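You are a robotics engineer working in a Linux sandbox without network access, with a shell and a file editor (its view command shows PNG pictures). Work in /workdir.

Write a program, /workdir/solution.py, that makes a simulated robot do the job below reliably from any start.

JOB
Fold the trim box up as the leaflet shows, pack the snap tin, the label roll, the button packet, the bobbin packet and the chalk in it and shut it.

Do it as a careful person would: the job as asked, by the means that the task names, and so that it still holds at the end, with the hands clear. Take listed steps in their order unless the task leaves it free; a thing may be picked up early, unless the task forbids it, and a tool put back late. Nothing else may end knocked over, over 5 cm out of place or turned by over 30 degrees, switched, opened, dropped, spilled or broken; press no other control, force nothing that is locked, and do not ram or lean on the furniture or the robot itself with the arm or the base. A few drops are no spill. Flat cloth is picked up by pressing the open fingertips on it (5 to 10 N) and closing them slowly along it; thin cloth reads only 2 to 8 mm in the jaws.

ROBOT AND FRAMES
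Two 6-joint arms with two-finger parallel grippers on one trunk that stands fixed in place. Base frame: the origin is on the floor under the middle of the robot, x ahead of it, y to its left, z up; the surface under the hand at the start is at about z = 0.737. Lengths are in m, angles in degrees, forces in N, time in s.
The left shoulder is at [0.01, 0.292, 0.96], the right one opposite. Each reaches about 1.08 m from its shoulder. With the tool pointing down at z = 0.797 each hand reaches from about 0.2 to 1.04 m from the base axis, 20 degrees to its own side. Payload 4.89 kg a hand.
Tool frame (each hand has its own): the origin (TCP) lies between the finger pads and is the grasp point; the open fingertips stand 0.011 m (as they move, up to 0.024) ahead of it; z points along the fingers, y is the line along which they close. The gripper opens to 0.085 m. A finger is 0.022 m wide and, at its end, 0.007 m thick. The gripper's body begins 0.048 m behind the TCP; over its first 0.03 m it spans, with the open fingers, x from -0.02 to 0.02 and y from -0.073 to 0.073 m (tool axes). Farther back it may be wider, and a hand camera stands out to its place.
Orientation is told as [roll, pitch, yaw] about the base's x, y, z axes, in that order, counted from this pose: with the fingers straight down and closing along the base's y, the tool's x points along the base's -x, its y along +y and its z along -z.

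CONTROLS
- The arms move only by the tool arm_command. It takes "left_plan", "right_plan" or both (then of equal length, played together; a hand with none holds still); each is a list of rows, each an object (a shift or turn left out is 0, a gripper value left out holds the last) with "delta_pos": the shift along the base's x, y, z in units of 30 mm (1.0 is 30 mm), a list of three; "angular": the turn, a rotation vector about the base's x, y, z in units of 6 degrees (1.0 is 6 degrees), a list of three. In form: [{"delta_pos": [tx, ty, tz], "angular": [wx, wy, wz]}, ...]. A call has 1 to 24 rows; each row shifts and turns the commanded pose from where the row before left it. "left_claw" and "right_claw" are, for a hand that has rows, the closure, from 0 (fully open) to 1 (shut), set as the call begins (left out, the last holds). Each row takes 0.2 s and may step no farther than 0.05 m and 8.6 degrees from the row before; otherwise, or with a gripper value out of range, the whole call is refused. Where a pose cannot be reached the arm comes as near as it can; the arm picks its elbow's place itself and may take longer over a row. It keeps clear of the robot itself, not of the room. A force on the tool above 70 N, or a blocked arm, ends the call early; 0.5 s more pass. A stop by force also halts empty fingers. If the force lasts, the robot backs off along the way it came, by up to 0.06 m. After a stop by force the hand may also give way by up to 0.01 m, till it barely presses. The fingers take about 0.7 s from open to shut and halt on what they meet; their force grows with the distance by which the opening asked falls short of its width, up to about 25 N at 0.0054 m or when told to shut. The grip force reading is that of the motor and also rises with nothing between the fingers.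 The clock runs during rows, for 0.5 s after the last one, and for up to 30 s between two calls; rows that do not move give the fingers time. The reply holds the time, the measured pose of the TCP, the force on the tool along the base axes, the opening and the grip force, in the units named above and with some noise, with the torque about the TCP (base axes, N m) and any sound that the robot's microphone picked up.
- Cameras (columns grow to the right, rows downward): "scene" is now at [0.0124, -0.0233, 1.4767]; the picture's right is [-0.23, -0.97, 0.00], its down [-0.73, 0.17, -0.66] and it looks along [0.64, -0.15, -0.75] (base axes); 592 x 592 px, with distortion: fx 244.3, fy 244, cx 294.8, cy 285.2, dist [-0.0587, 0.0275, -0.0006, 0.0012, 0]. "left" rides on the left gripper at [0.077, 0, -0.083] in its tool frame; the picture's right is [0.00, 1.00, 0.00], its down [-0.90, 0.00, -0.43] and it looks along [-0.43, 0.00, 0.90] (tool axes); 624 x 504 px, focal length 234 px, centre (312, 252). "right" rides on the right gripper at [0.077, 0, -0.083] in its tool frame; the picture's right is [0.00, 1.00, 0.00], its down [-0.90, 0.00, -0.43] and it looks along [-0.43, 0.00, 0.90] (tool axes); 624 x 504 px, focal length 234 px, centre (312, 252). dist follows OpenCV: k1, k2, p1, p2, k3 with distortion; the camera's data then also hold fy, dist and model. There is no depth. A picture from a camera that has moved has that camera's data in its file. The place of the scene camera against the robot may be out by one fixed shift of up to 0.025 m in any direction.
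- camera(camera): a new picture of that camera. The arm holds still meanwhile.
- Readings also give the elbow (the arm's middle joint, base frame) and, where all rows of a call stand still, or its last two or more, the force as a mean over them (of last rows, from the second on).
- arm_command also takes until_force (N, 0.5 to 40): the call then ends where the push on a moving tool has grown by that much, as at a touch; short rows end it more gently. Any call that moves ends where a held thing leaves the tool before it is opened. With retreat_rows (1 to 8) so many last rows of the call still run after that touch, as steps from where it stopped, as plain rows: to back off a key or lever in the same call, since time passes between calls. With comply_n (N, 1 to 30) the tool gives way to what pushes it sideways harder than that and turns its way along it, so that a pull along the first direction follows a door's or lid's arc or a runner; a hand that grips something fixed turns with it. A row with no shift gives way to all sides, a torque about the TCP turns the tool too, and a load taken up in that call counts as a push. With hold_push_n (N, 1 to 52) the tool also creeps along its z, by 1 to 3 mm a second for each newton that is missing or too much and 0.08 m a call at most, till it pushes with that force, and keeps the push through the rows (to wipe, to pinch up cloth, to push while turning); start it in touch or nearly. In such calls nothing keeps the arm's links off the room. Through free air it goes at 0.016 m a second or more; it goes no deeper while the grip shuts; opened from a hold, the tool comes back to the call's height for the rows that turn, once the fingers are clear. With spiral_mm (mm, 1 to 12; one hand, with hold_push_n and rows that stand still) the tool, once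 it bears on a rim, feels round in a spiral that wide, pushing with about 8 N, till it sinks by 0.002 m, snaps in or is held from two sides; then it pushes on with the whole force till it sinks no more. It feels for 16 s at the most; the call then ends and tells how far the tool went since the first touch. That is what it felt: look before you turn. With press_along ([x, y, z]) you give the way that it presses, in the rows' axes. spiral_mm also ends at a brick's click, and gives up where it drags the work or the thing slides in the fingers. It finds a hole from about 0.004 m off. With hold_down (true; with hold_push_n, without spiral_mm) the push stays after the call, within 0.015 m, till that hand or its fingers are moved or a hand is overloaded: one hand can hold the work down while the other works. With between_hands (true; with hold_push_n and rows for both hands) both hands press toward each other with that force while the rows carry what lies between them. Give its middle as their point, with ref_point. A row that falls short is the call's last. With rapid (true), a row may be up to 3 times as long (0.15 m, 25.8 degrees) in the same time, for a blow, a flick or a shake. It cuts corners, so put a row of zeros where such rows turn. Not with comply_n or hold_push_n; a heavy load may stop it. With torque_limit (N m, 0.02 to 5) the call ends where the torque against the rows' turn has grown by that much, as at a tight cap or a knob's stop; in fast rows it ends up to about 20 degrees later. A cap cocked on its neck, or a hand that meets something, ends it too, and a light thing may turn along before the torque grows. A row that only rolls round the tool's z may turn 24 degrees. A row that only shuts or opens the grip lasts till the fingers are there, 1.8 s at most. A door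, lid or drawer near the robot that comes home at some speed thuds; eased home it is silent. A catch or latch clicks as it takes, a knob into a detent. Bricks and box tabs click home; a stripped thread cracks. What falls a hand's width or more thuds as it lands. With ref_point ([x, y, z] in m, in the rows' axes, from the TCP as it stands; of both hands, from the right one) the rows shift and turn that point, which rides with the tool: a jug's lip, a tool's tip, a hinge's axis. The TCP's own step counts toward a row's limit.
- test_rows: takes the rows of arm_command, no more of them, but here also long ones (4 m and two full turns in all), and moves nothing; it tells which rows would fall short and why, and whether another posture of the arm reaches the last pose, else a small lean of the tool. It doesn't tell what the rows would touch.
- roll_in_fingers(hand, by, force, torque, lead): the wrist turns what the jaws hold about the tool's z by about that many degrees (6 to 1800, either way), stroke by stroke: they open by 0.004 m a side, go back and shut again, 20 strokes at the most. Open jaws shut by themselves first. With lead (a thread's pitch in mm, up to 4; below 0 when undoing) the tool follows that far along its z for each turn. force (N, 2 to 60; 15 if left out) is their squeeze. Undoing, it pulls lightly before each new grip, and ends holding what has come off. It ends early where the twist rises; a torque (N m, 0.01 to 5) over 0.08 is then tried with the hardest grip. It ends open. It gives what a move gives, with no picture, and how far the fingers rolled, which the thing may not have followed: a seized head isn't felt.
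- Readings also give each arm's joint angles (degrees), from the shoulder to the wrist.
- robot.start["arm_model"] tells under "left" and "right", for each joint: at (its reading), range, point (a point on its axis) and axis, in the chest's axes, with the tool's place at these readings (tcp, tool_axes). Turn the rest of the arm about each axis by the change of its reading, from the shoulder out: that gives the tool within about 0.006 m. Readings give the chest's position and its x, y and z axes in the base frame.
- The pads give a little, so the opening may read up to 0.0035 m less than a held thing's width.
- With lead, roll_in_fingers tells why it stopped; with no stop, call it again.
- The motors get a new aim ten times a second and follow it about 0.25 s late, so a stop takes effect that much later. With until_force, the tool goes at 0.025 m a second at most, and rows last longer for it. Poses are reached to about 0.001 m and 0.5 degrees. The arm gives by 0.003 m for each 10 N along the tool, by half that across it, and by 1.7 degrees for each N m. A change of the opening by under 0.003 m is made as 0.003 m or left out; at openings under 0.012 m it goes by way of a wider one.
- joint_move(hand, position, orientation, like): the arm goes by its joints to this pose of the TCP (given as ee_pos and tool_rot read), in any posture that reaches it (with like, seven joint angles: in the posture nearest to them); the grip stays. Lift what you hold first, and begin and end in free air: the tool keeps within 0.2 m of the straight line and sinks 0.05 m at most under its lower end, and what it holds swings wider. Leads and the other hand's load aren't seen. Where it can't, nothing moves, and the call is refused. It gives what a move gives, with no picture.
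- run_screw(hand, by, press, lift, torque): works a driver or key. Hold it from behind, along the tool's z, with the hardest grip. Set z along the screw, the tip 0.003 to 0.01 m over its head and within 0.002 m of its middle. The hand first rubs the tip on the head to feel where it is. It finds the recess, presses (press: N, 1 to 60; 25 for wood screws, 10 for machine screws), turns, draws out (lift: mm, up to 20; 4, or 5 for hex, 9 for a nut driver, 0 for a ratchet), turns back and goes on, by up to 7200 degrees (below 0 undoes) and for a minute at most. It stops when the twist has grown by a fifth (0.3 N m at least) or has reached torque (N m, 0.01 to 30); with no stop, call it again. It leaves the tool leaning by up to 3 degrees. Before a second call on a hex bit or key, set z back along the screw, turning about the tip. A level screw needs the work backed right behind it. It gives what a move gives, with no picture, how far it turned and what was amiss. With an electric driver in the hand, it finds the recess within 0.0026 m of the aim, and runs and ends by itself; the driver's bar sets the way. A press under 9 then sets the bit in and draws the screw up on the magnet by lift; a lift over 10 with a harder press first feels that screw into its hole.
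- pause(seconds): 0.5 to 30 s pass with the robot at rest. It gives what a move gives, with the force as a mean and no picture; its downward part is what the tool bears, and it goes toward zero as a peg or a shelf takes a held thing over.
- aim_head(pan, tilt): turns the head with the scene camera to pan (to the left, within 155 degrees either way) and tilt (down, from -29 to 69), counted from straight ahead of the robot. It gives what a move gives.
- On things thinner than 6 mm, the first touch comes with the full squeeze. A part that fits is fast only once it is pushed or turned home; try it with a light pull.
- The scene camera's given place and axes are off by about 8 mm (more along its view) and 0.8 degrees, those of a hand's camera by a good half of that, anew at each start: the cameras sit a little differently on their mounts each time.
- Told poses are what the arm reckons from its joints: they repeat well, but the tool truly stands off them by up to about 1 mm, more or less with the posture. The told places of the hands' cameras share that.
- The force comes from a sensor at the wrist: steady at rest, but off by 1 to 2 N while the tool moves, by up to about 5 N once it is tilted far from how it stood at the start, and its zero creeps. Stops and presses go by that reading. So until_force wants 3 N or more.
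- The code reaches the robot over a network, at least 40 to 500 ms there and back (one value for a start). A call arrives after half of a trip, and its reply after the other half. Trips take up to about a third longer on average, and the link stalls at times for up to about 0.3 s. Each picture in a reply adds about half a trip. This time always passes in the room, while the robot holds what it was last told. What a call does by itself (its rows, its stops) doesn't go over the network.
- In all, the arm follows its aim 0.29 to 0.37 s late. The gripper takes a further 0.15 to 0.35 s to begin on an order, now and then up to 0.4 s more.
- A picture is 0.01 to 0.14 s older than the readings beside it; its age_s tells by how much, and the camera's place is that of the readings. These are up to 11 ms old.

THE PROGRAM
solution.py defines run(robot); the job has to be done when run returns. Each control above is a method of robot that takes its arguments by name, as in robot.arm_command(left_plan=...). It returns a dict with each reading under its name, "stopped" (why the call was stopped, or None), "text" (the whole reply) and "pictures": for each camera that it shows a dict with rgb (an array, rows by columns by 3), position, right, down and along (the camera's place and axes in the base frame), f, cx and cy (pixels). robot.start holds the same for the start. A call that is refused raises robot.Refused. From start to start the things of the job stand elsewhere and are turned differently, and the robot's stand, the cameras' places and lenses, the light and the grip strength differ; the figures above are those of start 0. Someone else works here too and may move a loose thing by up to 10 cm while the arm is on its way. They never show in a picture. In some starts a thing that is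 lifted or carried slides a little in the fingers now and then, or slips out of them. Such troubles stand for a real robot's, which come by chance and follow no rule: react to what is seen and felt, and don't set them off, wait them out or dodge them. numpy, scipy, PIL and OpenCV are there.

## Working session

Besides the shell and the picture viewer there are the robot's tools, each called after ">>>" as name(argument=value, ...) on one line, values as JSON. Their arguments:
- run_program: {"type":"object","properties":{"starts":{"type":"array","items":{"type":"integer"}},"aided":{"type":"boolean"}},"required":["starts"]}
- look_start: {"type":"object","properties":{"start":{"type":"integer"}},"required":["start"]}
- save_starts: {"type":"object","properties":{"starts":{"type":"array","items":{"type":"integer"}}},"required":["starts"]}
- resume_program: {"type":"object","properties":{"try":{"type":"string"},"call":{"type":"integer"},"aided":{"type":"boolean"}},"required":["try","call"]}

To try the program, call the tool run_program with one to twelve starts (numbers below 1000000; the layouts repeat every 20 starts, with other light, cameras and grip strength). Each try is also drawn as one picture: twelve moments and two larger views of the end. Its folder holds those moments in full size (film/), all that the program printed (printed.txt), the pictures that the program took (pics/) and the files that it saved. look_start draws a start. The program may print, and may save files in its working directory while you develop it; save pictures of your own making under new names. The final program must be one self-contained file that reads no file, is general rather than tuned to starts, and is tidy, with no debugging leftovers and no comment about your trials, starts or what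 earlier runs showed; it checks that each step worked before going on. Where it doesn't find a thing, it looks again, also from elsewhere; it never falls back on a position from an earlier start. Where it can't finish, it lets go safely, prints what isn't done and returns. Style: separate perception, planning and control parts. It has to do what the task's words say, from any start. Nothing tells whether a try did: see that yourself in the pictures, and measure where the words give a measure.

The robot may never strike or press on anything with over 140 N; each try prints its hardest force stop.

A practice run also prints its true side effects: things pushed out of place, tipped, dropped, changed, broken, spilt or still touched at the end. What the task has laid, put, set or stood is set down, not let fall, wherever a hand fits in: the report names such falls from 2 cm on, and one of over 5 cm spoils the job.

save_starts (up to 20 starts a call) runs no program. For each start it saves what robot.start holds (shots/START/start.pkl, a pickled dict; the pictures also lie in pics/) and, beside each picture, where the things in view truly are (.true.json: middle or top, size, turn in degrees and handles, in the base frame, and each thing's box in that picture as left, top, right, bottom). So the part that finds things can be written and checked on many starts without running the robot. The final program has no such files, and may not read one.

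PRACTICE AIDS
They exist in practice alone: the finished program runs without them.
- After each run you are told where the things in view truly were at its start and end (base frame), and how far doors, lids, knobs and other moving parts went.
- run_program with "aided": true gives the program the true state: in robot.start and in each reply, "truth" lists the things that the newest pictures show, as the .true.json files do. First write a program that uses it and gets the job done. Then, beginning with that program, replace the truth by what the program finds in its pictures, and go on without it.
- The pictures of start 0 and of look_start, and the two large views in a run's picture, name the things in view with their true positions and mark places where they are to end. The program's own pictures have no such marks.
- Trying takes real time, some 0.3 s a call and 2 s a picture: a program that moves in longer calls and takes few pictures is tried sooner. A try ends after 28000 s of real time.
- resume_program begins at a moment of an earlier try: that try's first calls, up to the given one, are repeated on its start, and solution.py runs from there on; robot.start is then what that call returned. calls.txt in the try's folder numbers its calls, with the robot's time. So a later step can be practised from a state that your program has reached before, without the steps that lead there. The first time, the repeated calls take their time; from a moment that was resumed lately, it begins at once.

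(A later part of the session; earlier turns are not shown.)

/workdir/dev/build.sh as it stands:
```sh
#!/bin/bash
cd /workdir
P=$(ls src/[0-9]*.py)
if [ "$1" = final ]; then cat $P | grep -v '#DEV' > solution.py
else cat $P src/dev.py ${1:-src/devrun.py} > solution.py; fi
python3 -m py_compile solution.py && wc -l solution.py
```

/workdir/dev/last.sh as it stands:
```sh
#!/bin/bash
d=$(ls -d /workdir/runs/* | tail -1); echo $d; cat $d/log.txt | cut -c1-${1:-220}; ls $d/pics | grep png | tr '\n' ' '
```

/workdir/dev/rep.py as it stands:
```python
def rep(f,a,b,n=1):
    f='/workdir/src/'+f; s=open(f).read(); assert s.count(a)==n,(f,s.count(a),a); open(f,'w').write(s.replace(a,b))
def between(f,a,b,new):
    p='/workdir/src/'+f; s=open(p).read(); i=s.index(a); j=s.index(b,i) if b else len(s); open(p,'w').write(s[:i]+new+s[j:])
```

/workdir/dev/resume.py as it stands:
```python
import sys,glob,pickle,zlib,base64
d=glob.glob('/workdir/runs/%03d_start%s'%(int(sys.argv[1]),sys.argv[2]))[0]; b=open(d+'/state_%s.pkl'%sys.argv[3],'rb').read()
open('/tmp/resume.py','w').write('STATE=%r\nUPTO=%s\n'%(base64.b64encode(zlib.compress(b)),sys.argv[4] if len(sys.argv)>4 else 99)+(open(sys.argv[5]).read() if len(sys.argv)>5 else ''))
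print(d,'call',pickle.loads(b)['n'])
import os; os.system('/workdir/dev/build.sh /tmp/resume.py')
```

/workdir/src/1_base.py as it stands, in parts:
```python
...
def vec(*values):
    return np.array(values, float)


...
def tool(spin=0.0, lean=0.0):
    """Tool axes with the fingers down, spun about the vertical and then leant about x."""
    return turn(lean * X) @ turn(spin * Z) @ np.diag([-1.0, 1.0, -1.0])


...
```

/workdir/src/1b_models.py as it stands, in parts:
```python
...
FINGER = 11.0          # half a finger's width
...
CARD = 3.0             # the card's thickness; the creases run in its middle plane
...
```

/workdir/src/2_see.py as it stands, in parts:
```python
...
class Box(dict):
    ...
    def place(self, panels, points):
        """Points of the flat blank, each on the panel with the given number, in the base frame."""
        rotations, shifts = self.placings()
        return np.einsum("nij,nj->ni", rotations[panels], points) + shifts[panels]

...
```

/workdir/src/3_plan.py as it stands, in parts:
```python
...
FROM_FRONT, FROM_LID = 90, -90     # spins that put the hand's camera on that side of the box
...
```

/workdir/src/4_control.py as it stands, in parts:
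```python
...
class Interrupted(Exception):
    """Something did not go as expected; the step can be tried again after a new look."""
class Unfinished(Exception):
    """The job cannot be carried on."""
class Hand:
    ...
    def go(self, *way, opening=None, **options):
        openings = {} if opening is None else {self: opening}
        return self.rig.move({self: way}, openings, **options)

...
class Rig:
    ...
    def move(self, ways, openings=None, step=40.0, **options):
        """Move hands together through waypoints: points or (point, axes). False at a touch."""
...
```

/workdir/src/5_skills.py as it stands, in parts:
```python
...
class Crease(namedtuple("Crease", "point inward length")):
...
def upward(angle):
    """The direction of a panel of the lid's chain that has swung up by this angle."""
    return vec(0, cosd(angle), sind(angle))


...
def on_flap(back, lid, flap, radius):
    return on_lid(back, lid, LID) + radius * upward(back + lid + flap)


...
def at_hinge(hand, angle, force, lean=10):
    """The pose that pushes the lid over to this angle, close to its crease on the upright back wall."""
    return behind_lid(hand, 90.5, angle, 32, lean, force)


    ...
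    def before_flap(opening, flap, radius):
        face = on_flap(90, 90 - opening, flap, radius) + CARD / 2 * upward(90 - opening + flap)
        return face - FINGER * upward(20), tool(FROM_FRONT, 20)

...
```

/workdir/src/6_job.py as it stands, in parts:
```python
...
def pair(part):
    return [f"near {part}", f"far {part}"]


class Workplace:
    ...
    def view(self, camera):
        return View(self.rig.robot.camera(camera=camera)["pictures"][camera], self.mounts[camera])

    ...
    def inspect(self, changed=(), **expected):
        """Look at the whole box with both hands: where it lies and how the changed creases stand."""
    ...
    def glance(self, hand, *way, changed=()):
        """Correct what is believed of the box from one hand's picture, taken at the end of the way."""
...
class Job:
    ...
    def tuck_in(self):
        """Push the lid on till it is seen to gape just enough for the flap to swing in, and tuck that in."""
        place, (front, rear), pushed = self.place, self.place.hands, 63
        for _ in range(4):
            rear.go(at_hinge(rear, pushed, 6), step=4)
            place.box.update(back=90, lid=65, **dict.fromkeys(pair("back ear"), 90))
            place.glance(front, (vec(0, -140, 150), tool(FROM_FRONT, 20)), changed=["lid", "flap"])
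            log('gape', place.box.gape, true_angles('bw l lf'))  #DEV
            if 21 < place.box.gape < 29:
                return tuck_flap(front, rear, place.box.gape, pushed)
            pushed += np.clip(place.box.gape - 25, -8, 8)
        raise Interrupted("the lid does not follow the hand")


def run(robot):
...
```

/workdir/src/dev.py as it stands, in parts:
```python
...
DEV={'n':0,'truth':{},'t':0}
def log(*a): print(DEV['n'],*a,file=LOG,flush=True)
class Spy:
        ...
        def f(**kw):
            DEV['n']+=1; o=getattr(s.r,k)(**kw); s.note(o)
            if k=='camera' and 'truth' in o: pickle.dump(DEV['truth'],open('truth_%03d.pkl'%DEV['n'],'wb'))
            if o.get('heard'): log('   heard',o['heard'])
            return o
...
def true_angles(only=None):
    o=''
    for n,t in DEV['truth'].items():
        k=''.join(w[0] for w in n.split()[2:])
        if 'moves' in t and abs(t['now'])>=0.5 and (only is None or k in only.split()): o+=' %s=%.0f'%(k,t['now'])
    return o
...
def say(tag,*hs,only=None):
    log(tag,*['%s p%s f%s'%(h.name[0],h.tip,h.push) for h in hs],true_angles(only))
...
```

>>> resume_program(try="runs/055_start141", call=438, aided=true)

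```text
start 141: the program ran to its end; ended at 982 s after 37 calls; force stops 0; side effects: none; picture: runs/056_start141/film.png
truly, at the start (base frame, m): trim box middle [0.811, -0.01, 0.742], turned 6.0 degrees; snap tin middle [0.792, -0.304, 0.75], turned -26.0 degrees; trim box inside top [0.811, -0.008, 0.743], turned 6.0 degrees; label roll middle [0.883, 0.436, 0.75], turned -41.0 degrees; button packet middle [0.896, -0.273, 0.75], turned 79.0 degrees; bobbin packet middle [0.99, -0.317, 0.751], turned -125.0 degrees; chalk middle [0.935, 0.34, 0.749], turned 171.0 degrees; trim box left lid wing middle [0.685, 0.198, 0.742], turned to 0.0 degrees (shut 90.0, open 0.0); trim box left back ear middle [0.685, 0.088, 0.742], turned to 0.0 degrees (shut 90.0, open 0.0); trim box left front ear middle [0.707, -0.133, 0.742], turned to -0.0 degrees (shut 90.0, open 0.0); trim box inner wall middle [0.827, -0.174, 0.742], turned to 0.0 degrees (shut 90.0, open 0.0); trim box left side middle [0.696, -0.021, 0.742], turned to 0.0 degrees (shut 90.0, open 0.0); trim box wall top middle [0.825, -0.147, 0.742], turned to -0.0 degrees (shut 90.0, open 0.0); trim box lid middle [0.79, 0.205, 0.742], turned to 0.0 degrees (shut 90.0, open 0.0); trim box front wall middle [0.822, -0.12, 0.742], turned to -0.0 degrees (shut 90.0, open 0.0); trim box back wall middle [0.8, 0.1, 0.742], turned to -0.0 degrees (shut 90.0, open 0.0)
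truly, at the end (base frame, m): 
truly, parts that move: trim box left lid wing turns from 90 (shut) to 0 (open) degrees: 0 at the start, 0 to 158.1 on the way, 94.3 at the end; trim box left back ear turns from 90 (shut) to 0 (open) degrees: 0 at the start, -48.1 to 157.2 on the way, 89.5 at the end; trim box left front ear turns from 90 (shut) to 0 (open) degrees: -0 at the start, -48.1 to 150.8 on the way, 89.6 at the end; trim box inner wall turns from 90 (shut) to 0 (open) degrees: 0 at the start, -1.4 to 108.9 on the way, 88.1 at the end; trim box left side turns from 90 (shut) to 0 (open) degrees: 0 at the start, 0 to 151.5 on the way, 90.7 at the end; trim box wall top turns from 90 (shut) to 0 (open) degrees: -0 at the start, -0.1 to 98.8 on the way, 91 at the end; trim box lid turns from 90 (shut) to 0 (open) degrees: 0 at the start, 0 to 93.1 on the way, 93.1 at the end; trim box front wall turns from 90 (shut) to 0 (open) degrees: -0 at the start, -0 to 90.6 on the way, 89.4 at the end
The box is folded, packed and shut.
```

```bash
cd /workdir && dev/last.sh | cut -c1-160 | head -70; cat dev/mont.py | head -20
```

```text
/workdir/runs/056_start141
438   box 748 1 0.5 err[0.7 1.1 0.1 0. ]  front=90/89 top=90/91 inner=90/88 back=40/38 flap=59/55 ns=90/91 nfe=90/? nbe=85/87 nw=96/? fs=90/89 ffe=90/? fbe=84/8
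438   box 748 1 0.5 err[0.7 1.1 0.1 0. ] 
438 ===== shut the lid t=893
440 hold r p[ -0.2 -75.4  57. ] f[  1.8  -1.  -15.5] 
445 push l p[ 0.1 71.3 64.7] f[-0.7 -4.  -3.2] 
450   fit 253 0.00
450   box 748 -1 0.3 err[ 0.5  0.8  0.1 -0. ]  back=90/90 lid=65/64 flap=54/55 nbe=90/90 nw=91/94 fbe=90/90 fw=95/95
450 gape 25.177214342636063  bw=90 l=64 lf=55
452 tuck r p[  0.5 -76.2  96. ] f[-0.1  3.  -0.1] l p[-0.1 71.3 62. ] f[-0.2 -2.8 -5.9] 
453 down r p[  0.3 -81.2  79.2] f[-0.9  1.6  0.7] l p[-0.1 69.2 59. ] f[ -0.2  -6.6 -10.9] 
454 down r p[  0.  -83.4  65.5] f[-0.9  0.8  0.8] l p[-0.  68.3 56.5] f[ -0.   -5.1 -11.4] 
455 down r p[ -0.3 -84.6  54.3] f[1.5 2.8 0.2] l p[ 0.1 67.4 54.2] f[ -0.4  -3.5 -11.3] 
456 shut l p[ 0.1 67.2 53.7] f[ -0.8  -2.5 -11.1]  lf=96 bw=90 l=80
459 shut r p[  0.3 -59.7  49.3] f[-0.6 -0.3 -0.8] l p[-0.1 68.  55.9] f[-0.8  0.6 -0.6]  lf=87 bw=88 l=93
464    sync left [-0.7  1.6 -0.8] [-1.   0.6  0.1]
466   fit 272 0.00
466   box 748 -1 0.6 err[0.2 0.9 0.1 0.6]  back=86/? lid=90/93 flap=87/87 nfe=90/90 ffe=90/90
469   fit 174 0.00
469   box 748 -3 0.0 err[ 0.6 -0.8  0.1 -0.1]  back=87/87
475 END t=982 cpu=2 
505_right.png 521_right.png 522_left.png 525_right.png 531_scene.png 
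import sys,glob,os
from PIL import Image,ImageDraw
d=sorted(glob.glob('/workdir/runs/*'))[-1]
a=sys.argv[1:]
if a and a[0].startswith('r'): d=glob.glob('/workdir/runs/%03d*'%int(a[0][1:]))[0]; a=a[1:]
fs=sorted(glob.glob(d+'/pics/*.png'),key=lambda f:int(os.path.basename(f).split('_')[0]))
fs=[f for f in fs if not os.path.basename(f).startswith('000')]
if len(a)==1 and a[0].startswith('-'): fs=fs[int(a[0]):]
elif a: fs=[f for f in fs if str(int(os.path.basename(f).split('_')[0])) in a]
c=min(3,len(fs)) if len(fs)!=4 else 2; w,h=520,420
W=Image.new('RGB',(w*c,h*((len(fs)+c-1)//c)))
for i,f in enumerate(fs):
    im=Image.open(f)
    if 'scene' in f: im=im.crop((190,215,420,400))
    im=im.resize((w,h),Image.LANCZOS); ImageDraw.Draw(im).text((3,3),os.path.basename(f),fill=(255,255,0)); W.paste(im,(i%c*w,i//c*h))
W.save('/workdir/pics/m.png')
```

```bash
cd /workdir && cat > /tmp/x.py <<'E'
_pl=press_lid; _n=[0]
def press_lid(f,r):
    _n[0]+=1
    if _n[0]>1: _pl(f,r)
def dev_hook(job):
    job.place.inspect(["back", "lid", "flap"], back=88, lid=92, flap=87)
E
python3 dev/resume.py 55 141 9 99 /tmp/x.py
```

```text
2010 solution.py
/workdir/runs/055_start141 call 438
```

>>> resume_program(try="runs/055_start141", call=465, aided=true)

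```text
start 141: the program ran to its end; ended at 1310 s after 164 calls; force stops 0; side effects: none; picture: runs/057_start141/film.png
truly, at the start (base frame, m): trim box middle [0.811, -0.01, 0.742], turned 6.0 degrees; snap tin middle [0.792, -0.304, 0.75], turned -26.0 degrees; trim box inside top [0.811, -0.008, 0.743], turned 6.0 degrees; label roll middle [0.883, 0.436, 0.75], turned -41.0 degrees; button packet middle [0.896, -0.273, 0.75], turned 79.0 degrees; bobbin packet middle [0.99, -0.317, 0.751], turned -125.0 degrees; chalk middle [0.935, 0.34, 0.749], turned 171.0 degrees; trim box left lid wing middle [0.685, 0.198, 0.742], turned to 0.0 degrees (shut 90.0, open 0.0); trim box left back ear middle [0.685, 0.088, 0.742], turned to 0.0 degrees (shut 90.0, open 0.0); trim box left front ear middle [0.707, -0.133, 0.742], turned to -0.0 degrees (shut 90.0, open 0.0); trim box inner wall middle [0.827, -0.174, 0.742], turned to 0.0 degrees (shut 90.0, open 0.0); trim box left side middle [0.696, -0.021, 0.742], turned to 0.0 degrees (shut 90.0, open 0.0); trim box wall top middle [0.825, -0.147, 0.742], turned to -0.0 degrees (shut 90.0, open 0.0); trim box lid middle [0.79, 0.205, 0.742], turned to 0.0 degrees (shut 90.0, open 0.0); trim box front wall middle [0.822, -0.12, 0.742], turned to -0.0 degrees (shut 90.0, open 0.0); trim box back wall middle [0.8, 0.1, 0.742], turned to -0.0 degrees (shut 90.0, open 0.0)
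truly, at the end (base frame, m): trim box middle [0.747, -0.005, 0.742], turned 0.0 degrees; snap tin middle [0.742, 0.047, 0.753], turned 45.0 degrees; trim box inside top [0.747, -0.004, 0.743], turned 0.0 degrees; label roll middle [0.692, 0.018, 0.753], turned -33.0 degrees; button packet middle [0.712, -0.046, 0.753], turned 90.0 degrees; bobbin packet middle [0.79, 0.004, 0.754], turned -179.0 degrees; chalk middle [0.782, -0.046, 0.752], turned 91.0 degrees
truly, parts that move: trim box left lid wing turns from 90 (shut) to 0 (open) degrees: 0 at the start, 0 to 94.4 on the way, 93.6 at the end; trim box left back ear turns from 90 (shut) to 0 (open) degrees: 0 at the start, 0 to 90.2 on the way, 89.4 at the end; trim box left front ear turns from 90 (shut) to 0 (open) degrees: -0 at the start, -0 to -0 on the way, -0 at the end; trim box inner wall turns from 90 (shut) to 0 (open) degrees: 0 at the start, 0 to 88.2 on the way, 88.1 at the end; trim box left side turns from 90 (shut) to 0 (open) degrees: 0 at the start, 0 to 90.7 on the way, 90.6 at the end; trim box wall top turns from 90 (shut) to 0 (open) degrees: -0 at the start, -0 to 91 on the way, 91 at the end; trim box lid turns from 90 (shut) to 0 (open) degrees: 0 at the start, 0 to 92 on the way, 69.1 at the end; trim box front wall turns from 90 (shut) to 0 (open) degrees: -0 at the start, -0 to 89.6 on the way, 89.4 at the end
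Stopped: the step did not work in several tries. Not done: shut the lid.
```

```bash
cd /workdir && dev/last.sh | cut -c1-160 | head -70; python3 dev/mont.py -9
```

```text
/workdir/runs/057_start141
438   box 748 1 0.5 err[0.7 0.7 0.1 0.2]  front=90/89 top=90/91 inner=90/88 back=40/? lid=0/68 flap=59/21 ns=90/91 nfe=90/? nbe=85/? nw=96/94 fs=90/89 ffe=90/? 
438   box 748 1 0.5 err[0.7 0.7 0.1 0.2] 
442   fit 301 0.00
442   box 747 1 0.4 err[-0.   0.5  0.1  0. ]  back=84/? lid=68/68 flap=22/22 fbe=81/?
442 ===== shut the lid t=958
445 push l p[-1.2 70.8 63.4] f[-0.6  0.6 -0.4] 
450   fit 269 0.01
450   box 747 0 0.3 err[0.1 1.2 0.1 0.2]  back=85/86 lid=75/75 flap=19/24 nbe=90/? nw=93/94 fbe=90/89
450 gape 19.916329274217517  bw=86 l=75 lf=24
454   fit 262 0.01
454   box 748 -0 0.2 err[0.6 0.6 0.1 0.2]  lid=73/72 fw=94/94
454 gape 23.609027532427135  l=72 bw=85 lf=24
456 tuck r p[ -0.1 -77.1  91.3] f[ 0.8 -0.4  0. ] l p[-1.7 70.8 62. ] f[-0.4  0.5  0. ] 
457 down r p[  0.1 -81.1  79. ] f[ 0.6 -0.8 -0.3] l p[-1.6 67.7 57.1] f[-1.1 -0.2 -0.9] 
458 down r p[ -0.  -83.7  64.9] f[ 1.  -0.9  0. ] l p[-1.5 67.5 53.9] f[-0.7 -0.2 -0.8] 
459 down r p[ -0.5 -83.9  54.8] f[ 0.5 -1.  -1.6] l p[-1.7 66.5 53.4] f[-0.6  0.3 -4.5] 
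460 shut l p[-1.6 66.6 53.8] f[ 0.2 -0.4 -5.8]  lf=24 bw=87 l=87
466   fit 287 0.00
466   box 747 -0 0.4 err[-0.4  0.9  0.1  0.4]  lid=68/67 flap=27/27
466 ===== shut the lid t=1002
469 push l p[-0.9 70.8 64. ] f[-1.6 -0.8 -1.2] 
474   fit 276 0.00
474   box 747 -1 0.3 err[-0.1  1.   0.1 -0. ]  lid=74/73 flap=23/27 nw=89/94
474 gape 21.77573868978675  bw=85 l=73 lf=27
476 tuck r p[  0.5 -77.8  86.2] f[0.6 0.5 0.2] l p[-1.7 70.4 60.7] f[-1.1  0.  -0.5] 
477 down r p[  0.5 -80.4  78.4] f[ 1.2 -1.6  0.3] l p[-1.4 68.1 56.8] f[-1.  -0.1 -0.9] 
478 down r p[  0.3 -82.1  64.7] f[ 0.1 -0.8  0.5] l p[-1.4 67.2 54. ] f[-0.8  0.3 -1.2] 
479 down r p[ -0.  -83.5  54.3] f[ 1. -0. -2.] l p[-1.6 66.8 53.1] f[-0.4  0.2 -5.3] 
480 shut l p[-1.6 66.9 53.3] f[-0.3 -0.3 -5.4]  lf=23 bw=87 l=89
483 shut r p[  0.3 -59.7  52.3] f[ 2.1  1.3 -8.6] l p[-1.8 67.9 57. ] f[-0.8  0.2 -0.3]  lf=-1 bw=87 l=92
490   fit 267 0.00
490   box 748 -1 0.3 err[-0.1  0.7  0.1  0.3]  lid=69/69 flap=17/18
490 ===== shut the lid t=1056
493 push l p[-0.8 71.3 63.5] f[-1.  -0.3 -0.6] 
498   fit 273 0.00
498   box 747 -3 0.3 err[-0.2  0.9  0.1  0.1]  lid=74/73 flap=15/21 nw=87/94 fw=91/94
498 gape 21.810767676284314  bw=85 l=73 lf=21
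500 tuck r p[  0.7 -78.3  85.8] f[ 0.3 -0.1  0.4] l p[-0.2 71.1 60.3] f[-1.6 -0.2  0.1] 
501 down r p[  0.7 -81.2  79. ] f[ 0.6 -0.9 -0.1] l p[-1.5 68.2 55.7] f[-1.5  0.2 -0.8] 
502 down r p[  0.3 -83.8  65.1] f[ 0.5 -1.8  0.7] l p[-1.4 67.2 53.9] f[-0.7  0.4 -2.3] 
503 down r p[  0.2 -83.8  54.4] f[ 0.5 -1.3 -1.2] l p[-1.4 66.8 53. ] f[-0.3  0.8 -6.5] 
504 shut l p[-1.4 66.9 53.1] f[ 0.1  0.1 -6.8]  lf=22 bw=87 l=90
507 shut r p[ -0.1 -60.4  52.2] f[ 2.2 -0.1 -9.3] l p[-1.8 68.2 56.9] f[-0.6  0.4 -0.2]  lf=-6 bw=87 l=92
514   fit 282 0.00
514   box 747 -3 0.4 err[0.  0.5 0.1 0.1]  lid=70/69 flap=14/15
514 ===== shut the lid t=1111
517 push l p[-1.  69.9 62.7] f[-0.6 -0.5 -1. ] 
522   fit 269 0.00
522   box 748 -3 0.4 err[-0.1  1.   0.1  0. ]  lid=76/75 flap=11/17
522 gape 18.93688404023716  bw=86 l=75 lf=17
526   fit 267 0.01
526   box 748 -3 0.2 err[ 0.3  0.9  0.1 -0.2]  lid=74/72 nw=83/94
526 gape 22.710173251402452  l=72 bw=85 lf=17
528 tuck r p[  0.3 -78.8  88.9] f[ 0.5 -0.   0.8] l p[-1.8 69.9 61.8] f[-1.1  0.5  0.3] 
529 down r p[  0.5 -82.1  78.9] f[ 0.5 -1.4  0.3] l p[-2.  67.9 57.7] f[-0.3  0.  -0.3] 
530 down r p[  0.3 -84.5  65.1] f[ 1.8 -0.5  0.2] l p[-1.8 67.3 55.1] f[-0.5  0.3 -0.3] 
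531 down r p[  0.4 -84.7  54.2] f[ 1.2 -1.  -0.2] l p[-1.7 66.2 53.5] f[-0.7  0.3 -0.7] 
532 shut l p[-1.7 66.3 53.9] f[-0.6 -0.2 -1.9]  lf=23 bw=87 l=88
535 shut r p[ -0.2 -61.4  52.5] f[ 2.5  3.  -7.6] l p[-2.3 66.6 56. ] f[-0.7  0.  -0.4]  lf=-4 bw=87 l=92
542   fit 298 0.00
542   box 748 -3 0.4 err[-0.1  0.7  0.1  0.4]  lid=70/69 flap=14/15
542 ===== shut the lid t=1171
545 push l p[-1.9 70.1 64.2] f[-0.1 -0.9 -1. ] 
550   fit 274 0.00
550   box 747 -3 0.4 err[-0.   1.3  0.1  0.1]  lid=76/74 flap=10/17 fw=87/94
550 gape 20.487251914601813  l=74 bw=85 lf=17
554   fit 248 0.03
554   box 748 -4 0.4 err[0.5 0.8 0.1 0.1]  lid=72/71
554 gape 24.461299029374118  l=71 bw=84 lf=17
```

```bash
cd /workdir && cat > /tmp/x.py <<'E'
def tuck_flap(front, rear, gape, pushed):
    def bf(opening, flap, radius):
        face = on_flap(90, 90 - opening, flap, radius) + CARD / 2 * upward(90 - opening + flap)
        return face - FINGER * upward(20), tool(FROM_FRONT, 20)
    for dr in (12,8,4,0,-4,-8,-12):
        log('dr',dr)
        front.go(bf(gape+1,40,30+dr),step=15)
        for fl,r in ((65,28),(75,26),(85,24),(108,20)):
            front.go(bf(gape,fl,r+dr),step=3); JOB.place.view('right'); say(' %d'%fl,front,only='bw l lf')
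        front.go(front.aim-50*Y,step=10); front.go(vec(0,-140,150)); JOB.place.view('right'); say(' rest',only='bw l lf')
    raise Unfinished('x')
def dev_hook(job):
    global JOB; JOB=job
E
python3 dev/resume.py 55 141 9 99 /tmp/x.py
```

```text
2017 solution.py
/workdir/runs/055_start141 call 438
```

>>> resume_program(try="runs/055_start141", call=438, aided=true)

```text
start 141: the program ran to its end; ended at 1039 s after 101 calls; force stops 0; side effects: none; picture: runs/058_start141/film.png
truly, at the start (base frame, m): trim box middle [0.811, -0.01, 0.742], turned 6.0 degrees; snap tin middle [0.792, -0.304, 0.75], turned -26.0 degrees; trim box inside top [0.811, -0.008, 0.743], turned 6.0 degrees; label roll middle [0.883, 0.436, 0.75], turned -41.0 degrees; button packet middle [0.896, -0.273, 0.75], turned 79.0 degrees; bobbin packet middle [0.99, -0.317, 0.751], turned -125.0 degrees; chalk middle [0.935, 0.34, 0.749], turned 171.0 degrees; trim box left lid wing middle [0.685, 0.198, 0.742], turned to 0.0 degrees (shut 90.0, open 0.0); trim box left back ear middle [0.685, 0.088, 0.742], turned to 0.0 degrees (shut 90.0, open 0.0); trim box left front ear middle [0.707, -0.133, 0.742], turned to -0.0 degrees (shut 90.0, open 0.0); trim box inner wall middle [0.827, -0.174, 0.742], turned to 0.0 degrees (shut 90.0, open 0.0); trim box left side middle [0.696, -0.021, 0.742], turned to 0.0 degrees (shut 90.0, open 0.0); trim box wall top middle [0.825, -0.147, 0.742], turned to -0.0 degrees (shut 90.0, open 0.0); trim box lid middle [0.79, 0.205, 0.742], turned to 0.0 degrees (shut 90.0, open 0.0); trim box front wall middle [0.822, -0.12, 0.742], turned to -0.0 degrees (shut 90.0, open 0.0); trim box back wall middle [0.8, 0.1,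 0.742], turned to -0.0 degrees (shut 90.0, open 0.0)
truly, at the end (base frame, m): trim box middle [0.748, -0.001, 0.742], turned 0.0 degrees; snap tin middle [0.743, 0.05, 0.753], turned 45.0 degrees; trim box inside top [0.748, 0.0, 0.743], turned 0.0 degrees; label roll middle [0.693, 0.021, 0.753], turned -34.0 degrees; button packet middle [0.712, -0.042, 0.753], turned 90.0 degrees; bobbin packet middle [0.791, 0.008, 0.754], turned -180.0 degrees; chalk middle [0.782, -0.043, 0.752], turned 90.0 degrees
truly, parts that move: trim box left lid wing turns from 90 (shut) to 0 (open) degrees: 0 at the start, 0 to 94.4 on the way, 94.4 at the end; trim box left back ear turns from 90 (shut) to 0 (open) degrees: 0 at the start, 0 to 90.1 on the way, 88.6 at the end; trim box left front ear turns from 90 (shut) to 0 (open) degrees: -0 at the start, -0 to -0 on the way, -0 at the end; trim box inner wall turns from 90 (shut) to 0 (open) degrees: 0 at the start, 0 to 88.2 on the way, 88.2 at the end; trim box left side turns from 90 (shut) to 0 (open) degrees: 0 at the start, 0 to 90.7 on the way, 90.7 at the end; trim box wall top turns from 90 (shut) to 0 (open) degrees: -0 at the start, -0 to 91 on the way, 90.9 at the end; trim box lid turns from 90 (shut) to 0 (open) degrees: 0 at the start, 0 to 68.9 on the way, 48.4 at the end; trim box front wall turns from 90 (shut) to 0 (open) degrees: -0 at the start, -0 to 89.9 on the way, 89.4 at the end
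Stopped: x. Not done: shut the lid.
```

```bash
cd /workdir && dev/last.sh | cut -c1-110 | sed -n 9,54p
```

```text
450 gape 24.44309766566775  bw=90 l=65 lf=55
450 dr 12
453  65 r p[   0.1 -103.7   88.4] f[ 0.1 -0.8  0.1]  lf=62 bw=90 l=66
455  75 r p[ -0.1 -98.2  84.3] f[0.6 0.4 0. ]  lf=73 bw=90 l=67
457  85 r p[  0.2 -92.   82.9] f[0.2 0.5 0. ]  lf=83 bw=90 l=66
459  108 r p[  0.3 -77.5  81.6] f[-0.5  2.1  0. ]  lf=108 bw=90 l=65
462  rest  bw=90 l=66 lf=60
462 dr 8
465  65 r p[   0.  -100.8   90.8] f[ 0.6 -0.2 -0.8]  lf=61 bw=90 l=67
467  75 r p[ -0.1 -95.1  87.6] f[ 0.2  0.5 -0.1]  lf=73 bw=90 l=67
469  85 r p[  0.1 -89.5  86.2] f[0.2 1.  0. ]  lf=84 bw=90 l=66
471  108 r p[ -0.1 -77.6  85.6] f[0.3 1.8 0.3]  lf=107 bw=90 l=65
474  rest  bw=90 l=66 lf=60
474 dr 4
477  65 r p[  0.1 -98.1  93.4] f[ 0.4 -1.   0.4]  lf=60 bw=90 l=66
479  75 r p[  0.3 -93.2  91.1] f[0.7 0.3 0.9]  lf=72 bw=90 l=67
481  85 r p[  0.2 -87.7  89.6] f[0.1 0.8 0.5]  lf=85 bw=90 l=66
483  108 r p[  0.2 -77.2  89.8] f[0.1 2.3 0.4]  lf=107 bw=90 l=65
486  rest  bw=90 l=66 lf=60
486 dr 0
489  65 r p[ -0.2 -94.5  95.9] f[ 0.4  0.3 -0.2]  lf=61 bw=90 l=66
491  75 r p[ -0.3 -89.9  94.5] f[0.5 1.2 0.6]  lf=72 bw=90 l=67
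493  85 r p[ -0.2 -85.7  93.7] f[ 0.3  1.6 -0.1]  lf=83 bw=90 l=66
495  108 r p[ -0.2 -77.   93.9] f[-0.6  3.2  0.6]  lf=106 bw=90 l=65
498  rest  bw=90 l=66 lf=60
498 dr -4
501  65 r p[  0.2 -92.   98.5] f[ 0.4 -0.8  1. ]  lf=60 bw=90 l=66
503  75 r p[ -0.  -88.4  97. ] f[0.7 0.8 0.8]  lf=70 bw=90 l=67
505  85 r p[  0.1 -84.7  96.4] f[ 0.6  2.  -0.4]  lf=82 bw=90 l=66
507  108 r p[  0.1 -77.6  97.2] f[0.3 3.3 0.1]  lf=103 bw=90 l=65
510  rest  bw=90 l=66 lf=60
510 dr -8
513  65 r p[ -0.  -88.7 101.4] f[ 0.5 -0.4 -0.3]  lf=60 bw=90 l=66
515  75 r p[ -0.2 -85.8 100.3] f[ 0.2  1.8 -0.1]  lf=68 bw=90 l=67
517  85 r p[ -0.1 -83.2  99.9] f[0.1 2.7 0.2]  lf=78 bw=90 l=66
519  108 r p[ -0.1 -77.5 101.9] f[ 0.   4.3 -0.7]  lf=97 bw=89 l=65
522  rest  bw=90 l=66 lf=60
522 dr -12
525  65 r p[  0.4 -86.1 103.4] f[ 1.1 -1.8 -0.4]  lf=60 bw=90 l=66
527  75 r p[  0.4 -83.5 103.2] f[ 0.4  1.7 -0.1]  lf=63 bw=90 l=67
529  85 r p[  0.2 -81.4 104. ] f[ 0.2  2.9 -0.6]  lf=67 bw=89 l=68
531  108 r p[  0.4 -77.8 105.5] f[ 0.4  4.7 -0.2]  lf=74 bw=87 l=69
534  rest  bw=89 l=68 lf=60
534 GAVE UP x
539 END t=1038 cpu=2 
505_right.png 508_right.png 510_right.png 512_right.png 514_right.png 517_right.png 520_right.png 523_right.pn
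```

```bash
cd /workdir && cat > /tmp/e.py <<'E'
exec(open('/workdir/dev/rep.py').read())
between('5_skills.py','def tuck_flap(','def press_lid(','''def before_flap(gape, flap, radius):
    """The pose in which a corner of the shut fingers pushes on the flap of the gaping lid."""
    face = on_flap(90, 90 - gape, flap, radius) + CARD / 2 * upward(90 - gape + flap)
    return face - FINGER * upward(20), tool(FROM_FRONT, 20)


def bend_flap(hand, gape):
    """Bend the gaping lid's flap in till it hangs straight down."""
    hand.go(before_flap(gape + 1, 40, 34), step=15)
    hand.go(before_flap(gape, 65, 33), before_flap(gape, 85, 29), before_flap(gape, 108, 24), step=3)
    say('tuck', hand, only='')  #DEV


def sink_lid(front, rear, shut_at):
    """Push the lid down, guiding its flap in behind the front wall."""
    for gape in (19, 14, 10):
        front.rig.move({front: [before_flap(gape, 106, 21)], rear: [at_hinge(rear, shut_at - gape, 12)]}, step=4)
        say('down', front, rear, only='')  #DEV
    front.go(front.aim - 25 * Y, step=6)
    say('shut', rear, only='bw l lf')  #DEV


''')
between('6_job.py','''            if 21 < place.box.gape < 29:''','def run(','''            if 21 < place.box.gape < 29:
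                break
            pushed += np.clip(place.box.gape - 25, -8, 8)
        else:
            raise Interrupted("the lid does not follow the hand")
        gape = place.box.gape
        bend_flap(front, gape)
        place.box["flap"] = 106
        place.glance(front, changed=["lid", "flap"])
        if place.box["flap"] < 95:
            front.go(front.aim - 50 * Y, step=10)
            raise Interrupted("the flap does not bend in")
        sink_lid(front, rear, pushed + gape)


''')
E
python3 /tmp/e.py; cat > /tmp/x.py <<'E'
_pl=press_lid; _sl=sink_lid; _n=[0,0]
def press_lid(f,r):
    _n[0]+=1
    if _n[0]>1: _pl(f,r)
def sink_lid(f,r,a):
    _n[1]+=1
    if _n[1]>1: return _sl(f,r,a)
    f.go(f.aim - 50 * Y, step=10); raise Interrupted('test')
E
python3 dev/resume.py 55 141 9 99 /tmp/x.py
```

```text
2026 solution.py
/workdir/runs/055_start141 call 438
```

>>> resume_program(try="runs/055_start141", call=438, aided=true)

```text
start 141: the program ran to its end; ended at 1197 s after 155 calls; force stops 0; side effects: none; picture: runs/059_start141/film.png
truly, at the start (base frame, m): trim box middle [0.811, -0.01, 0.742], turned 6.0 degrees; snap tin middle [0.792, -0.304, 0.75], turned -26.0 degrees; trim box inside top [0.811, -0.008, 0.743], turned 6.0 degrees; label roll middle [0.883, 0.436, 0.75], turned -41.0 degrees; button packet middle [0.896, -0.273, 0.75], turned 79.0 degrees; bobbin packet middle [0.99, -0.317, 0.751], turned -125.0 degrees; chalk middle [0.935, 0.34, 0.749], turned 171.0 degrees; trim box left lid wing middle [0.685, 0.198, 0.742], turned to 0.0 degrees (shut 90.0, open 0.0); trim box left back ear middle [0.685, 0.088, 0.742], turned to 0.0 degrees (shut 90.0, open 0.0); trim box left front ear middle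 [0.707, -0.133, 0.742], turned to -0.0 degrees (shut 90.0, open 0.0); trim box inner wall middle [0.827, -0.174, 0.742], turned to 0.0 degrees (shut 90.0, open 0.0); trim box left side middle [0.696, -0.021, 0.742], turned to 0.0 degrees (shut 90.0, open 0.0); trim box wall top middle [0.825, -0.147, 0.742], turned to -0.0 degrees (shut 90.0, open 0.0); trim box lid middle [0.79, 0.205, 0.742], turned to 0.0 degrees (shut 90.0, open 0.0); trim box front wall middle [0.822, -0.12, 0.742], turned to -0.0 degrees (shut 90.0, open 0.0); trim box back wall middle [0.8, 0.1, 0.742], turned to -0.0 degrees (shut 90.0, open 0.0)
truly, at the end (base frame, m): 
truly, parts that move: trim box left lid wing turns from 90 (shut) to 0 (open) degrees: 0 at the start, 0 to 94.4 on the way, 93.6 at the end; trim box left back ear turns from 90 (shut) to 0 (open) degrees: 0 at the start, 0 to 90.1 on the way, 89.4 at the end; trim box left front ear turns from 90 (shut) to 0 (open) degrees: -0 at the start, -0 to -0 on the way, -0 at the end; trim box inner wall turns from 90 (shut) to 0 (open) degrees: 0 at the start, 0 to 88.2 on the way, 88.1 at the end; trim box left side turns from 90 (shut) to 0 (open) degrees: 0 at the start, 0 to 90.7 on the way, 90.7 at the end; trim box wall top turns from 90 (shut) to 0 (open) degrees: -0 at the start, -0 to 91.1 on the way, 91.1 at the end; trim box lid turns from 90 (shut) to 0 (open) degrees: 0 at the start, 0 to 93.3 on the way, 93.3 at the end; trim box front wall turns from 90 (shut) to 0 (open) degrees: -0 at the start, -0 to 89.9 on the way, 89.4 at the end
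Trying again to shut the lid: test.
Trying again to shut the lid: the flap does not bend in.
Trying again to shut the lid: the flap does not bend in.
Trying again to shut the lid: the flap does not bend in.
The box is folded, packed and shut.
```

```bash
cd /workdir && dev/last.sh | cut -c1-130 | sed -n 9,80p | grep -v "fit [23].. 0.0"
```

```text
450 gape 24.479338722773576  bw=90 l=65 lf=55
452 tuck r p[ -0.  -77.2  89.2] f[-0.5  2.4 -0.1] 
454   fit 126 0.01
454   box 748 -0 0.3 err[ 0.5  0.5  0.1 -0. ]  flap=103/106
455 MISHAP test
455 ===== shut the lid t=928
461   box 748 -7 0.5 err[0.2 0.7 0.1 0.2]  back=47/? lid=38/36 flap=103/59
463 hold r p[ -0.6 -75.7  56.9] f[ -0.7  -1.5 -16.6] 
466 push l p[-1.3 70.3 64.1] f[-1.6 -0.3 -3.3] 
471   box 748 -7 0.2 err[0.5 0.8 0.1 0.2]  back=88/90 lid=68/65
471 gape 23.986811812003126  bw=90 l=65 lf=59
473 tuck r p[  0.4 -77.7  88.5] f[0.5 1.8 0.9] 
475   fit 118 0.00
475   box 749 -7 0.0 err[0.6 1.2 0.1 0. ]  flap=101/105
476 down r p[  0.1 -80.6  77. ] f[0.2 1.4 0.5] l p[-1.7 67.6 59.9] f[  2.   -5.2 -12. ] 
477 down r p[ -0.4 -83.   63. ] f[0.1 1.1 0.1] l p[-1.5 66.9 57. ] f[  2.6  -3.  -11.4] 
478 down r p[  0.2 -84.1  52.2] f[0.  1.7 0.3] l p[-1.4 66.  54.6] f[  2.3  -3.7 -12.4] 
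479 shut l p[-1.4 65.8 54.1] f[  1.3  -3.  -11.7]  lf=96 bw=90 l=80
485   box 748 -8 0.2 err[0.2 0.5 0.1 0.1]  back=49/? lid=48/46 flap=60/59
485 ===== shut the lid t=979
487 hold r p[  0.4 -74.8  56.8] f[ -0.2  -2.3 -14.7] 
490 push l p[-0.8 70.7 63.7] f[-1.5 -0.1 -1.9] 
495   box 748 -8 -0.1 err[-0.1  0.8  0.1 -0.3]  back=85/86 lid=74/74 flap=55/57
495 gape 20.83839400496106  l=74 bw=86 lf=57
499   box 749 -7 -0.0 err[ 0.3  0.9  0.1 -0.3]  lid=72/70 flap=52/57
499 gape 24.50988192332072  l=70 bw=85 lf=57
501 tuck r p[  0.4 -77.1  90. ] f[0.5 1.9 0.9] 
503   fit 118 0.02
503   box 749 -8 0.2 err[0.7 1.  0.1 0.2]  back=81/85 lid=73/68 flap=1/99
504 MISHAP the flap does not bend in
504 ===== shut the lid t=1015
510   box 749 -8 0.3 err[0.2 0.6 0.1 0.4]  back=49/? lid=48/46 flap=1/59
512 hold r p[ -0.3 -75.6  57. ] f[ -0.9  -2.9 -16. ] 
515 push l p[-0.4 70.7 63.2] f[-1.3 -0.8 -1.5] 
520   box 748 -8 0.1 err[0.2 0.5 0.1 0.1]  back=84/86 lid=75/74 flap=4/59
520 gape 21.00669040966234  l=74 bw=86 lf=59
522 tuck r p[  0.1 -78.7  79.8] f[-0.7  2.1  1.1] 
524   fit 113 0.00
524   box 749 -8 -0.1 err[ 0.6  1.1  0.1 -0.1]  lid=76/72 flap=1/99
525 MISHAP the flap does not bend in
525 ===== shut the lid t=1056
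531   box 748 -8 0.1 err[0.1 0.8 0.1 0.1]  back=49/? lid=48/46 flap=1/59
533 hold r p[  0.4 -75.8  56.8] f[  0.2  -0.7 -16.5] 
536 push l p[-1.8 71.4 63.1] f[-1.3 -0.4 -2.4] 
541   box 748 -8 -0.0 err[0.3 0.5 0.1 0. ]  back=85/87 lid=75/73 flap=3/58 fw=91/94
541 gape 20.223110831313377  bw=87 l=73 lf=58
545   box 748 -8 -0.1 err[ 0.5  0.5  0.1 -0. ]  lid=72/70
545 gape 23.96186813531706  l=70 bw=86 lf=58
547 tuck r p[  0.1 -77.1  87.9] f[0.4 2.1 1.2] 
549   fit 118 0.03
549   box 749 -8 -0.1 err[ 0.6  0.9  0.1 -0.1]  back=82/86 lid=74/68 flap=1/100
550 MISHAP the flap does not bend in
550 ===== shut the lid t=1100
554    sync left [-0.5  1.8 -1.3] [-1.3  0.6 -0.1]
556   box 748 -9 0.1 err[0.1 0.6 0.1 0.2]  back=49/? lid=48/46 flap=1/59
558 hold r p[  0.4 -75.4  57. ] f[ -0.9  -1.8 -14.7] 
561 push l p[-1.5 69.6 63.8] f[-0.1  0.2 -2.1] 
566   box 748 -8 -0.1 err[ 0.5  0.7  0.1 -0. ]  back=84/86 lid=75/73
566 gape 21.153343213427533  l=73 bw=86 lf=59
568 tuck r p[ -0.2 -79.6  80.6] f[0.4 1.4 1. ] 
```

```bash
cd /workdir && cat > /tmp/e.py <<'E'
exec(open('/workdir/dev/rep.py').read())
between('5_skills.py','def before_flap(','def press_lid(','''def tuck_flap(front, rear, gape, pushed):
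    """Bend the flap in and guide it down behind the front wall; the lid gapes so far when pushed so far."""
    def before_flap(opening, flap, radius):
        face = on_flap(90, 90 - opening, flap, radius) + CARD / 2 * upward(90 - opening + flap)
        return face - FINGER * upward(20), tool(FROM_FRONT, 20)

    front.go(before_flap(gape + 1, 40, 34), step=15)
    front.go(before_flap(gape, 65, 33), before_flap(gape, 85, 29), before_flap(gape, 108, 24), step=3)
    say('tuck', front, rear, only='')  #DEV
    for opening in (19, 14, 10):
        front.rig.move({front: [before_flap(opening, 106, 20)],
                        rear: [at_hinge(rear, pushed + gape - opening, 12)]}, step=4)
        say('down', front, rear, only='')  #DEV
    front.go(front.aim - 25 * Y, step=6)
    say('shut', rear, only='bw l lf')  #DEV


''')
between('6_job.py','''            place.box.update(back=90, lid=65,''','def run(','''            place.box.update(back=90, lid=65, flap=57, **dict.fromkeys(pair("back ear"), 90))
            place.glance(front, (vec(0, -140, 150), tool(FROM_FRONT, 20)), changed=["lid"])
            log('gape', place.box.gape, true_angles('bw l lf'))  #DEV
            if 21 < place.box.gape < 29:
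                return tuck_flap(front, rear, place.box.gape, pushed)
            pushed += np.clip(place.box.gape - 25, -8, 8)
        raise Interrupted("the lid does not follow the hand")


''')
rep('6_job.py','''place.inspect(["back", "lid", "flap"], back=88''','''place.inspect(["back", "lid"], back=88''')
E
python3 /tmp/e.py; dev/build.sh
```

```text
2002 solution.py
```

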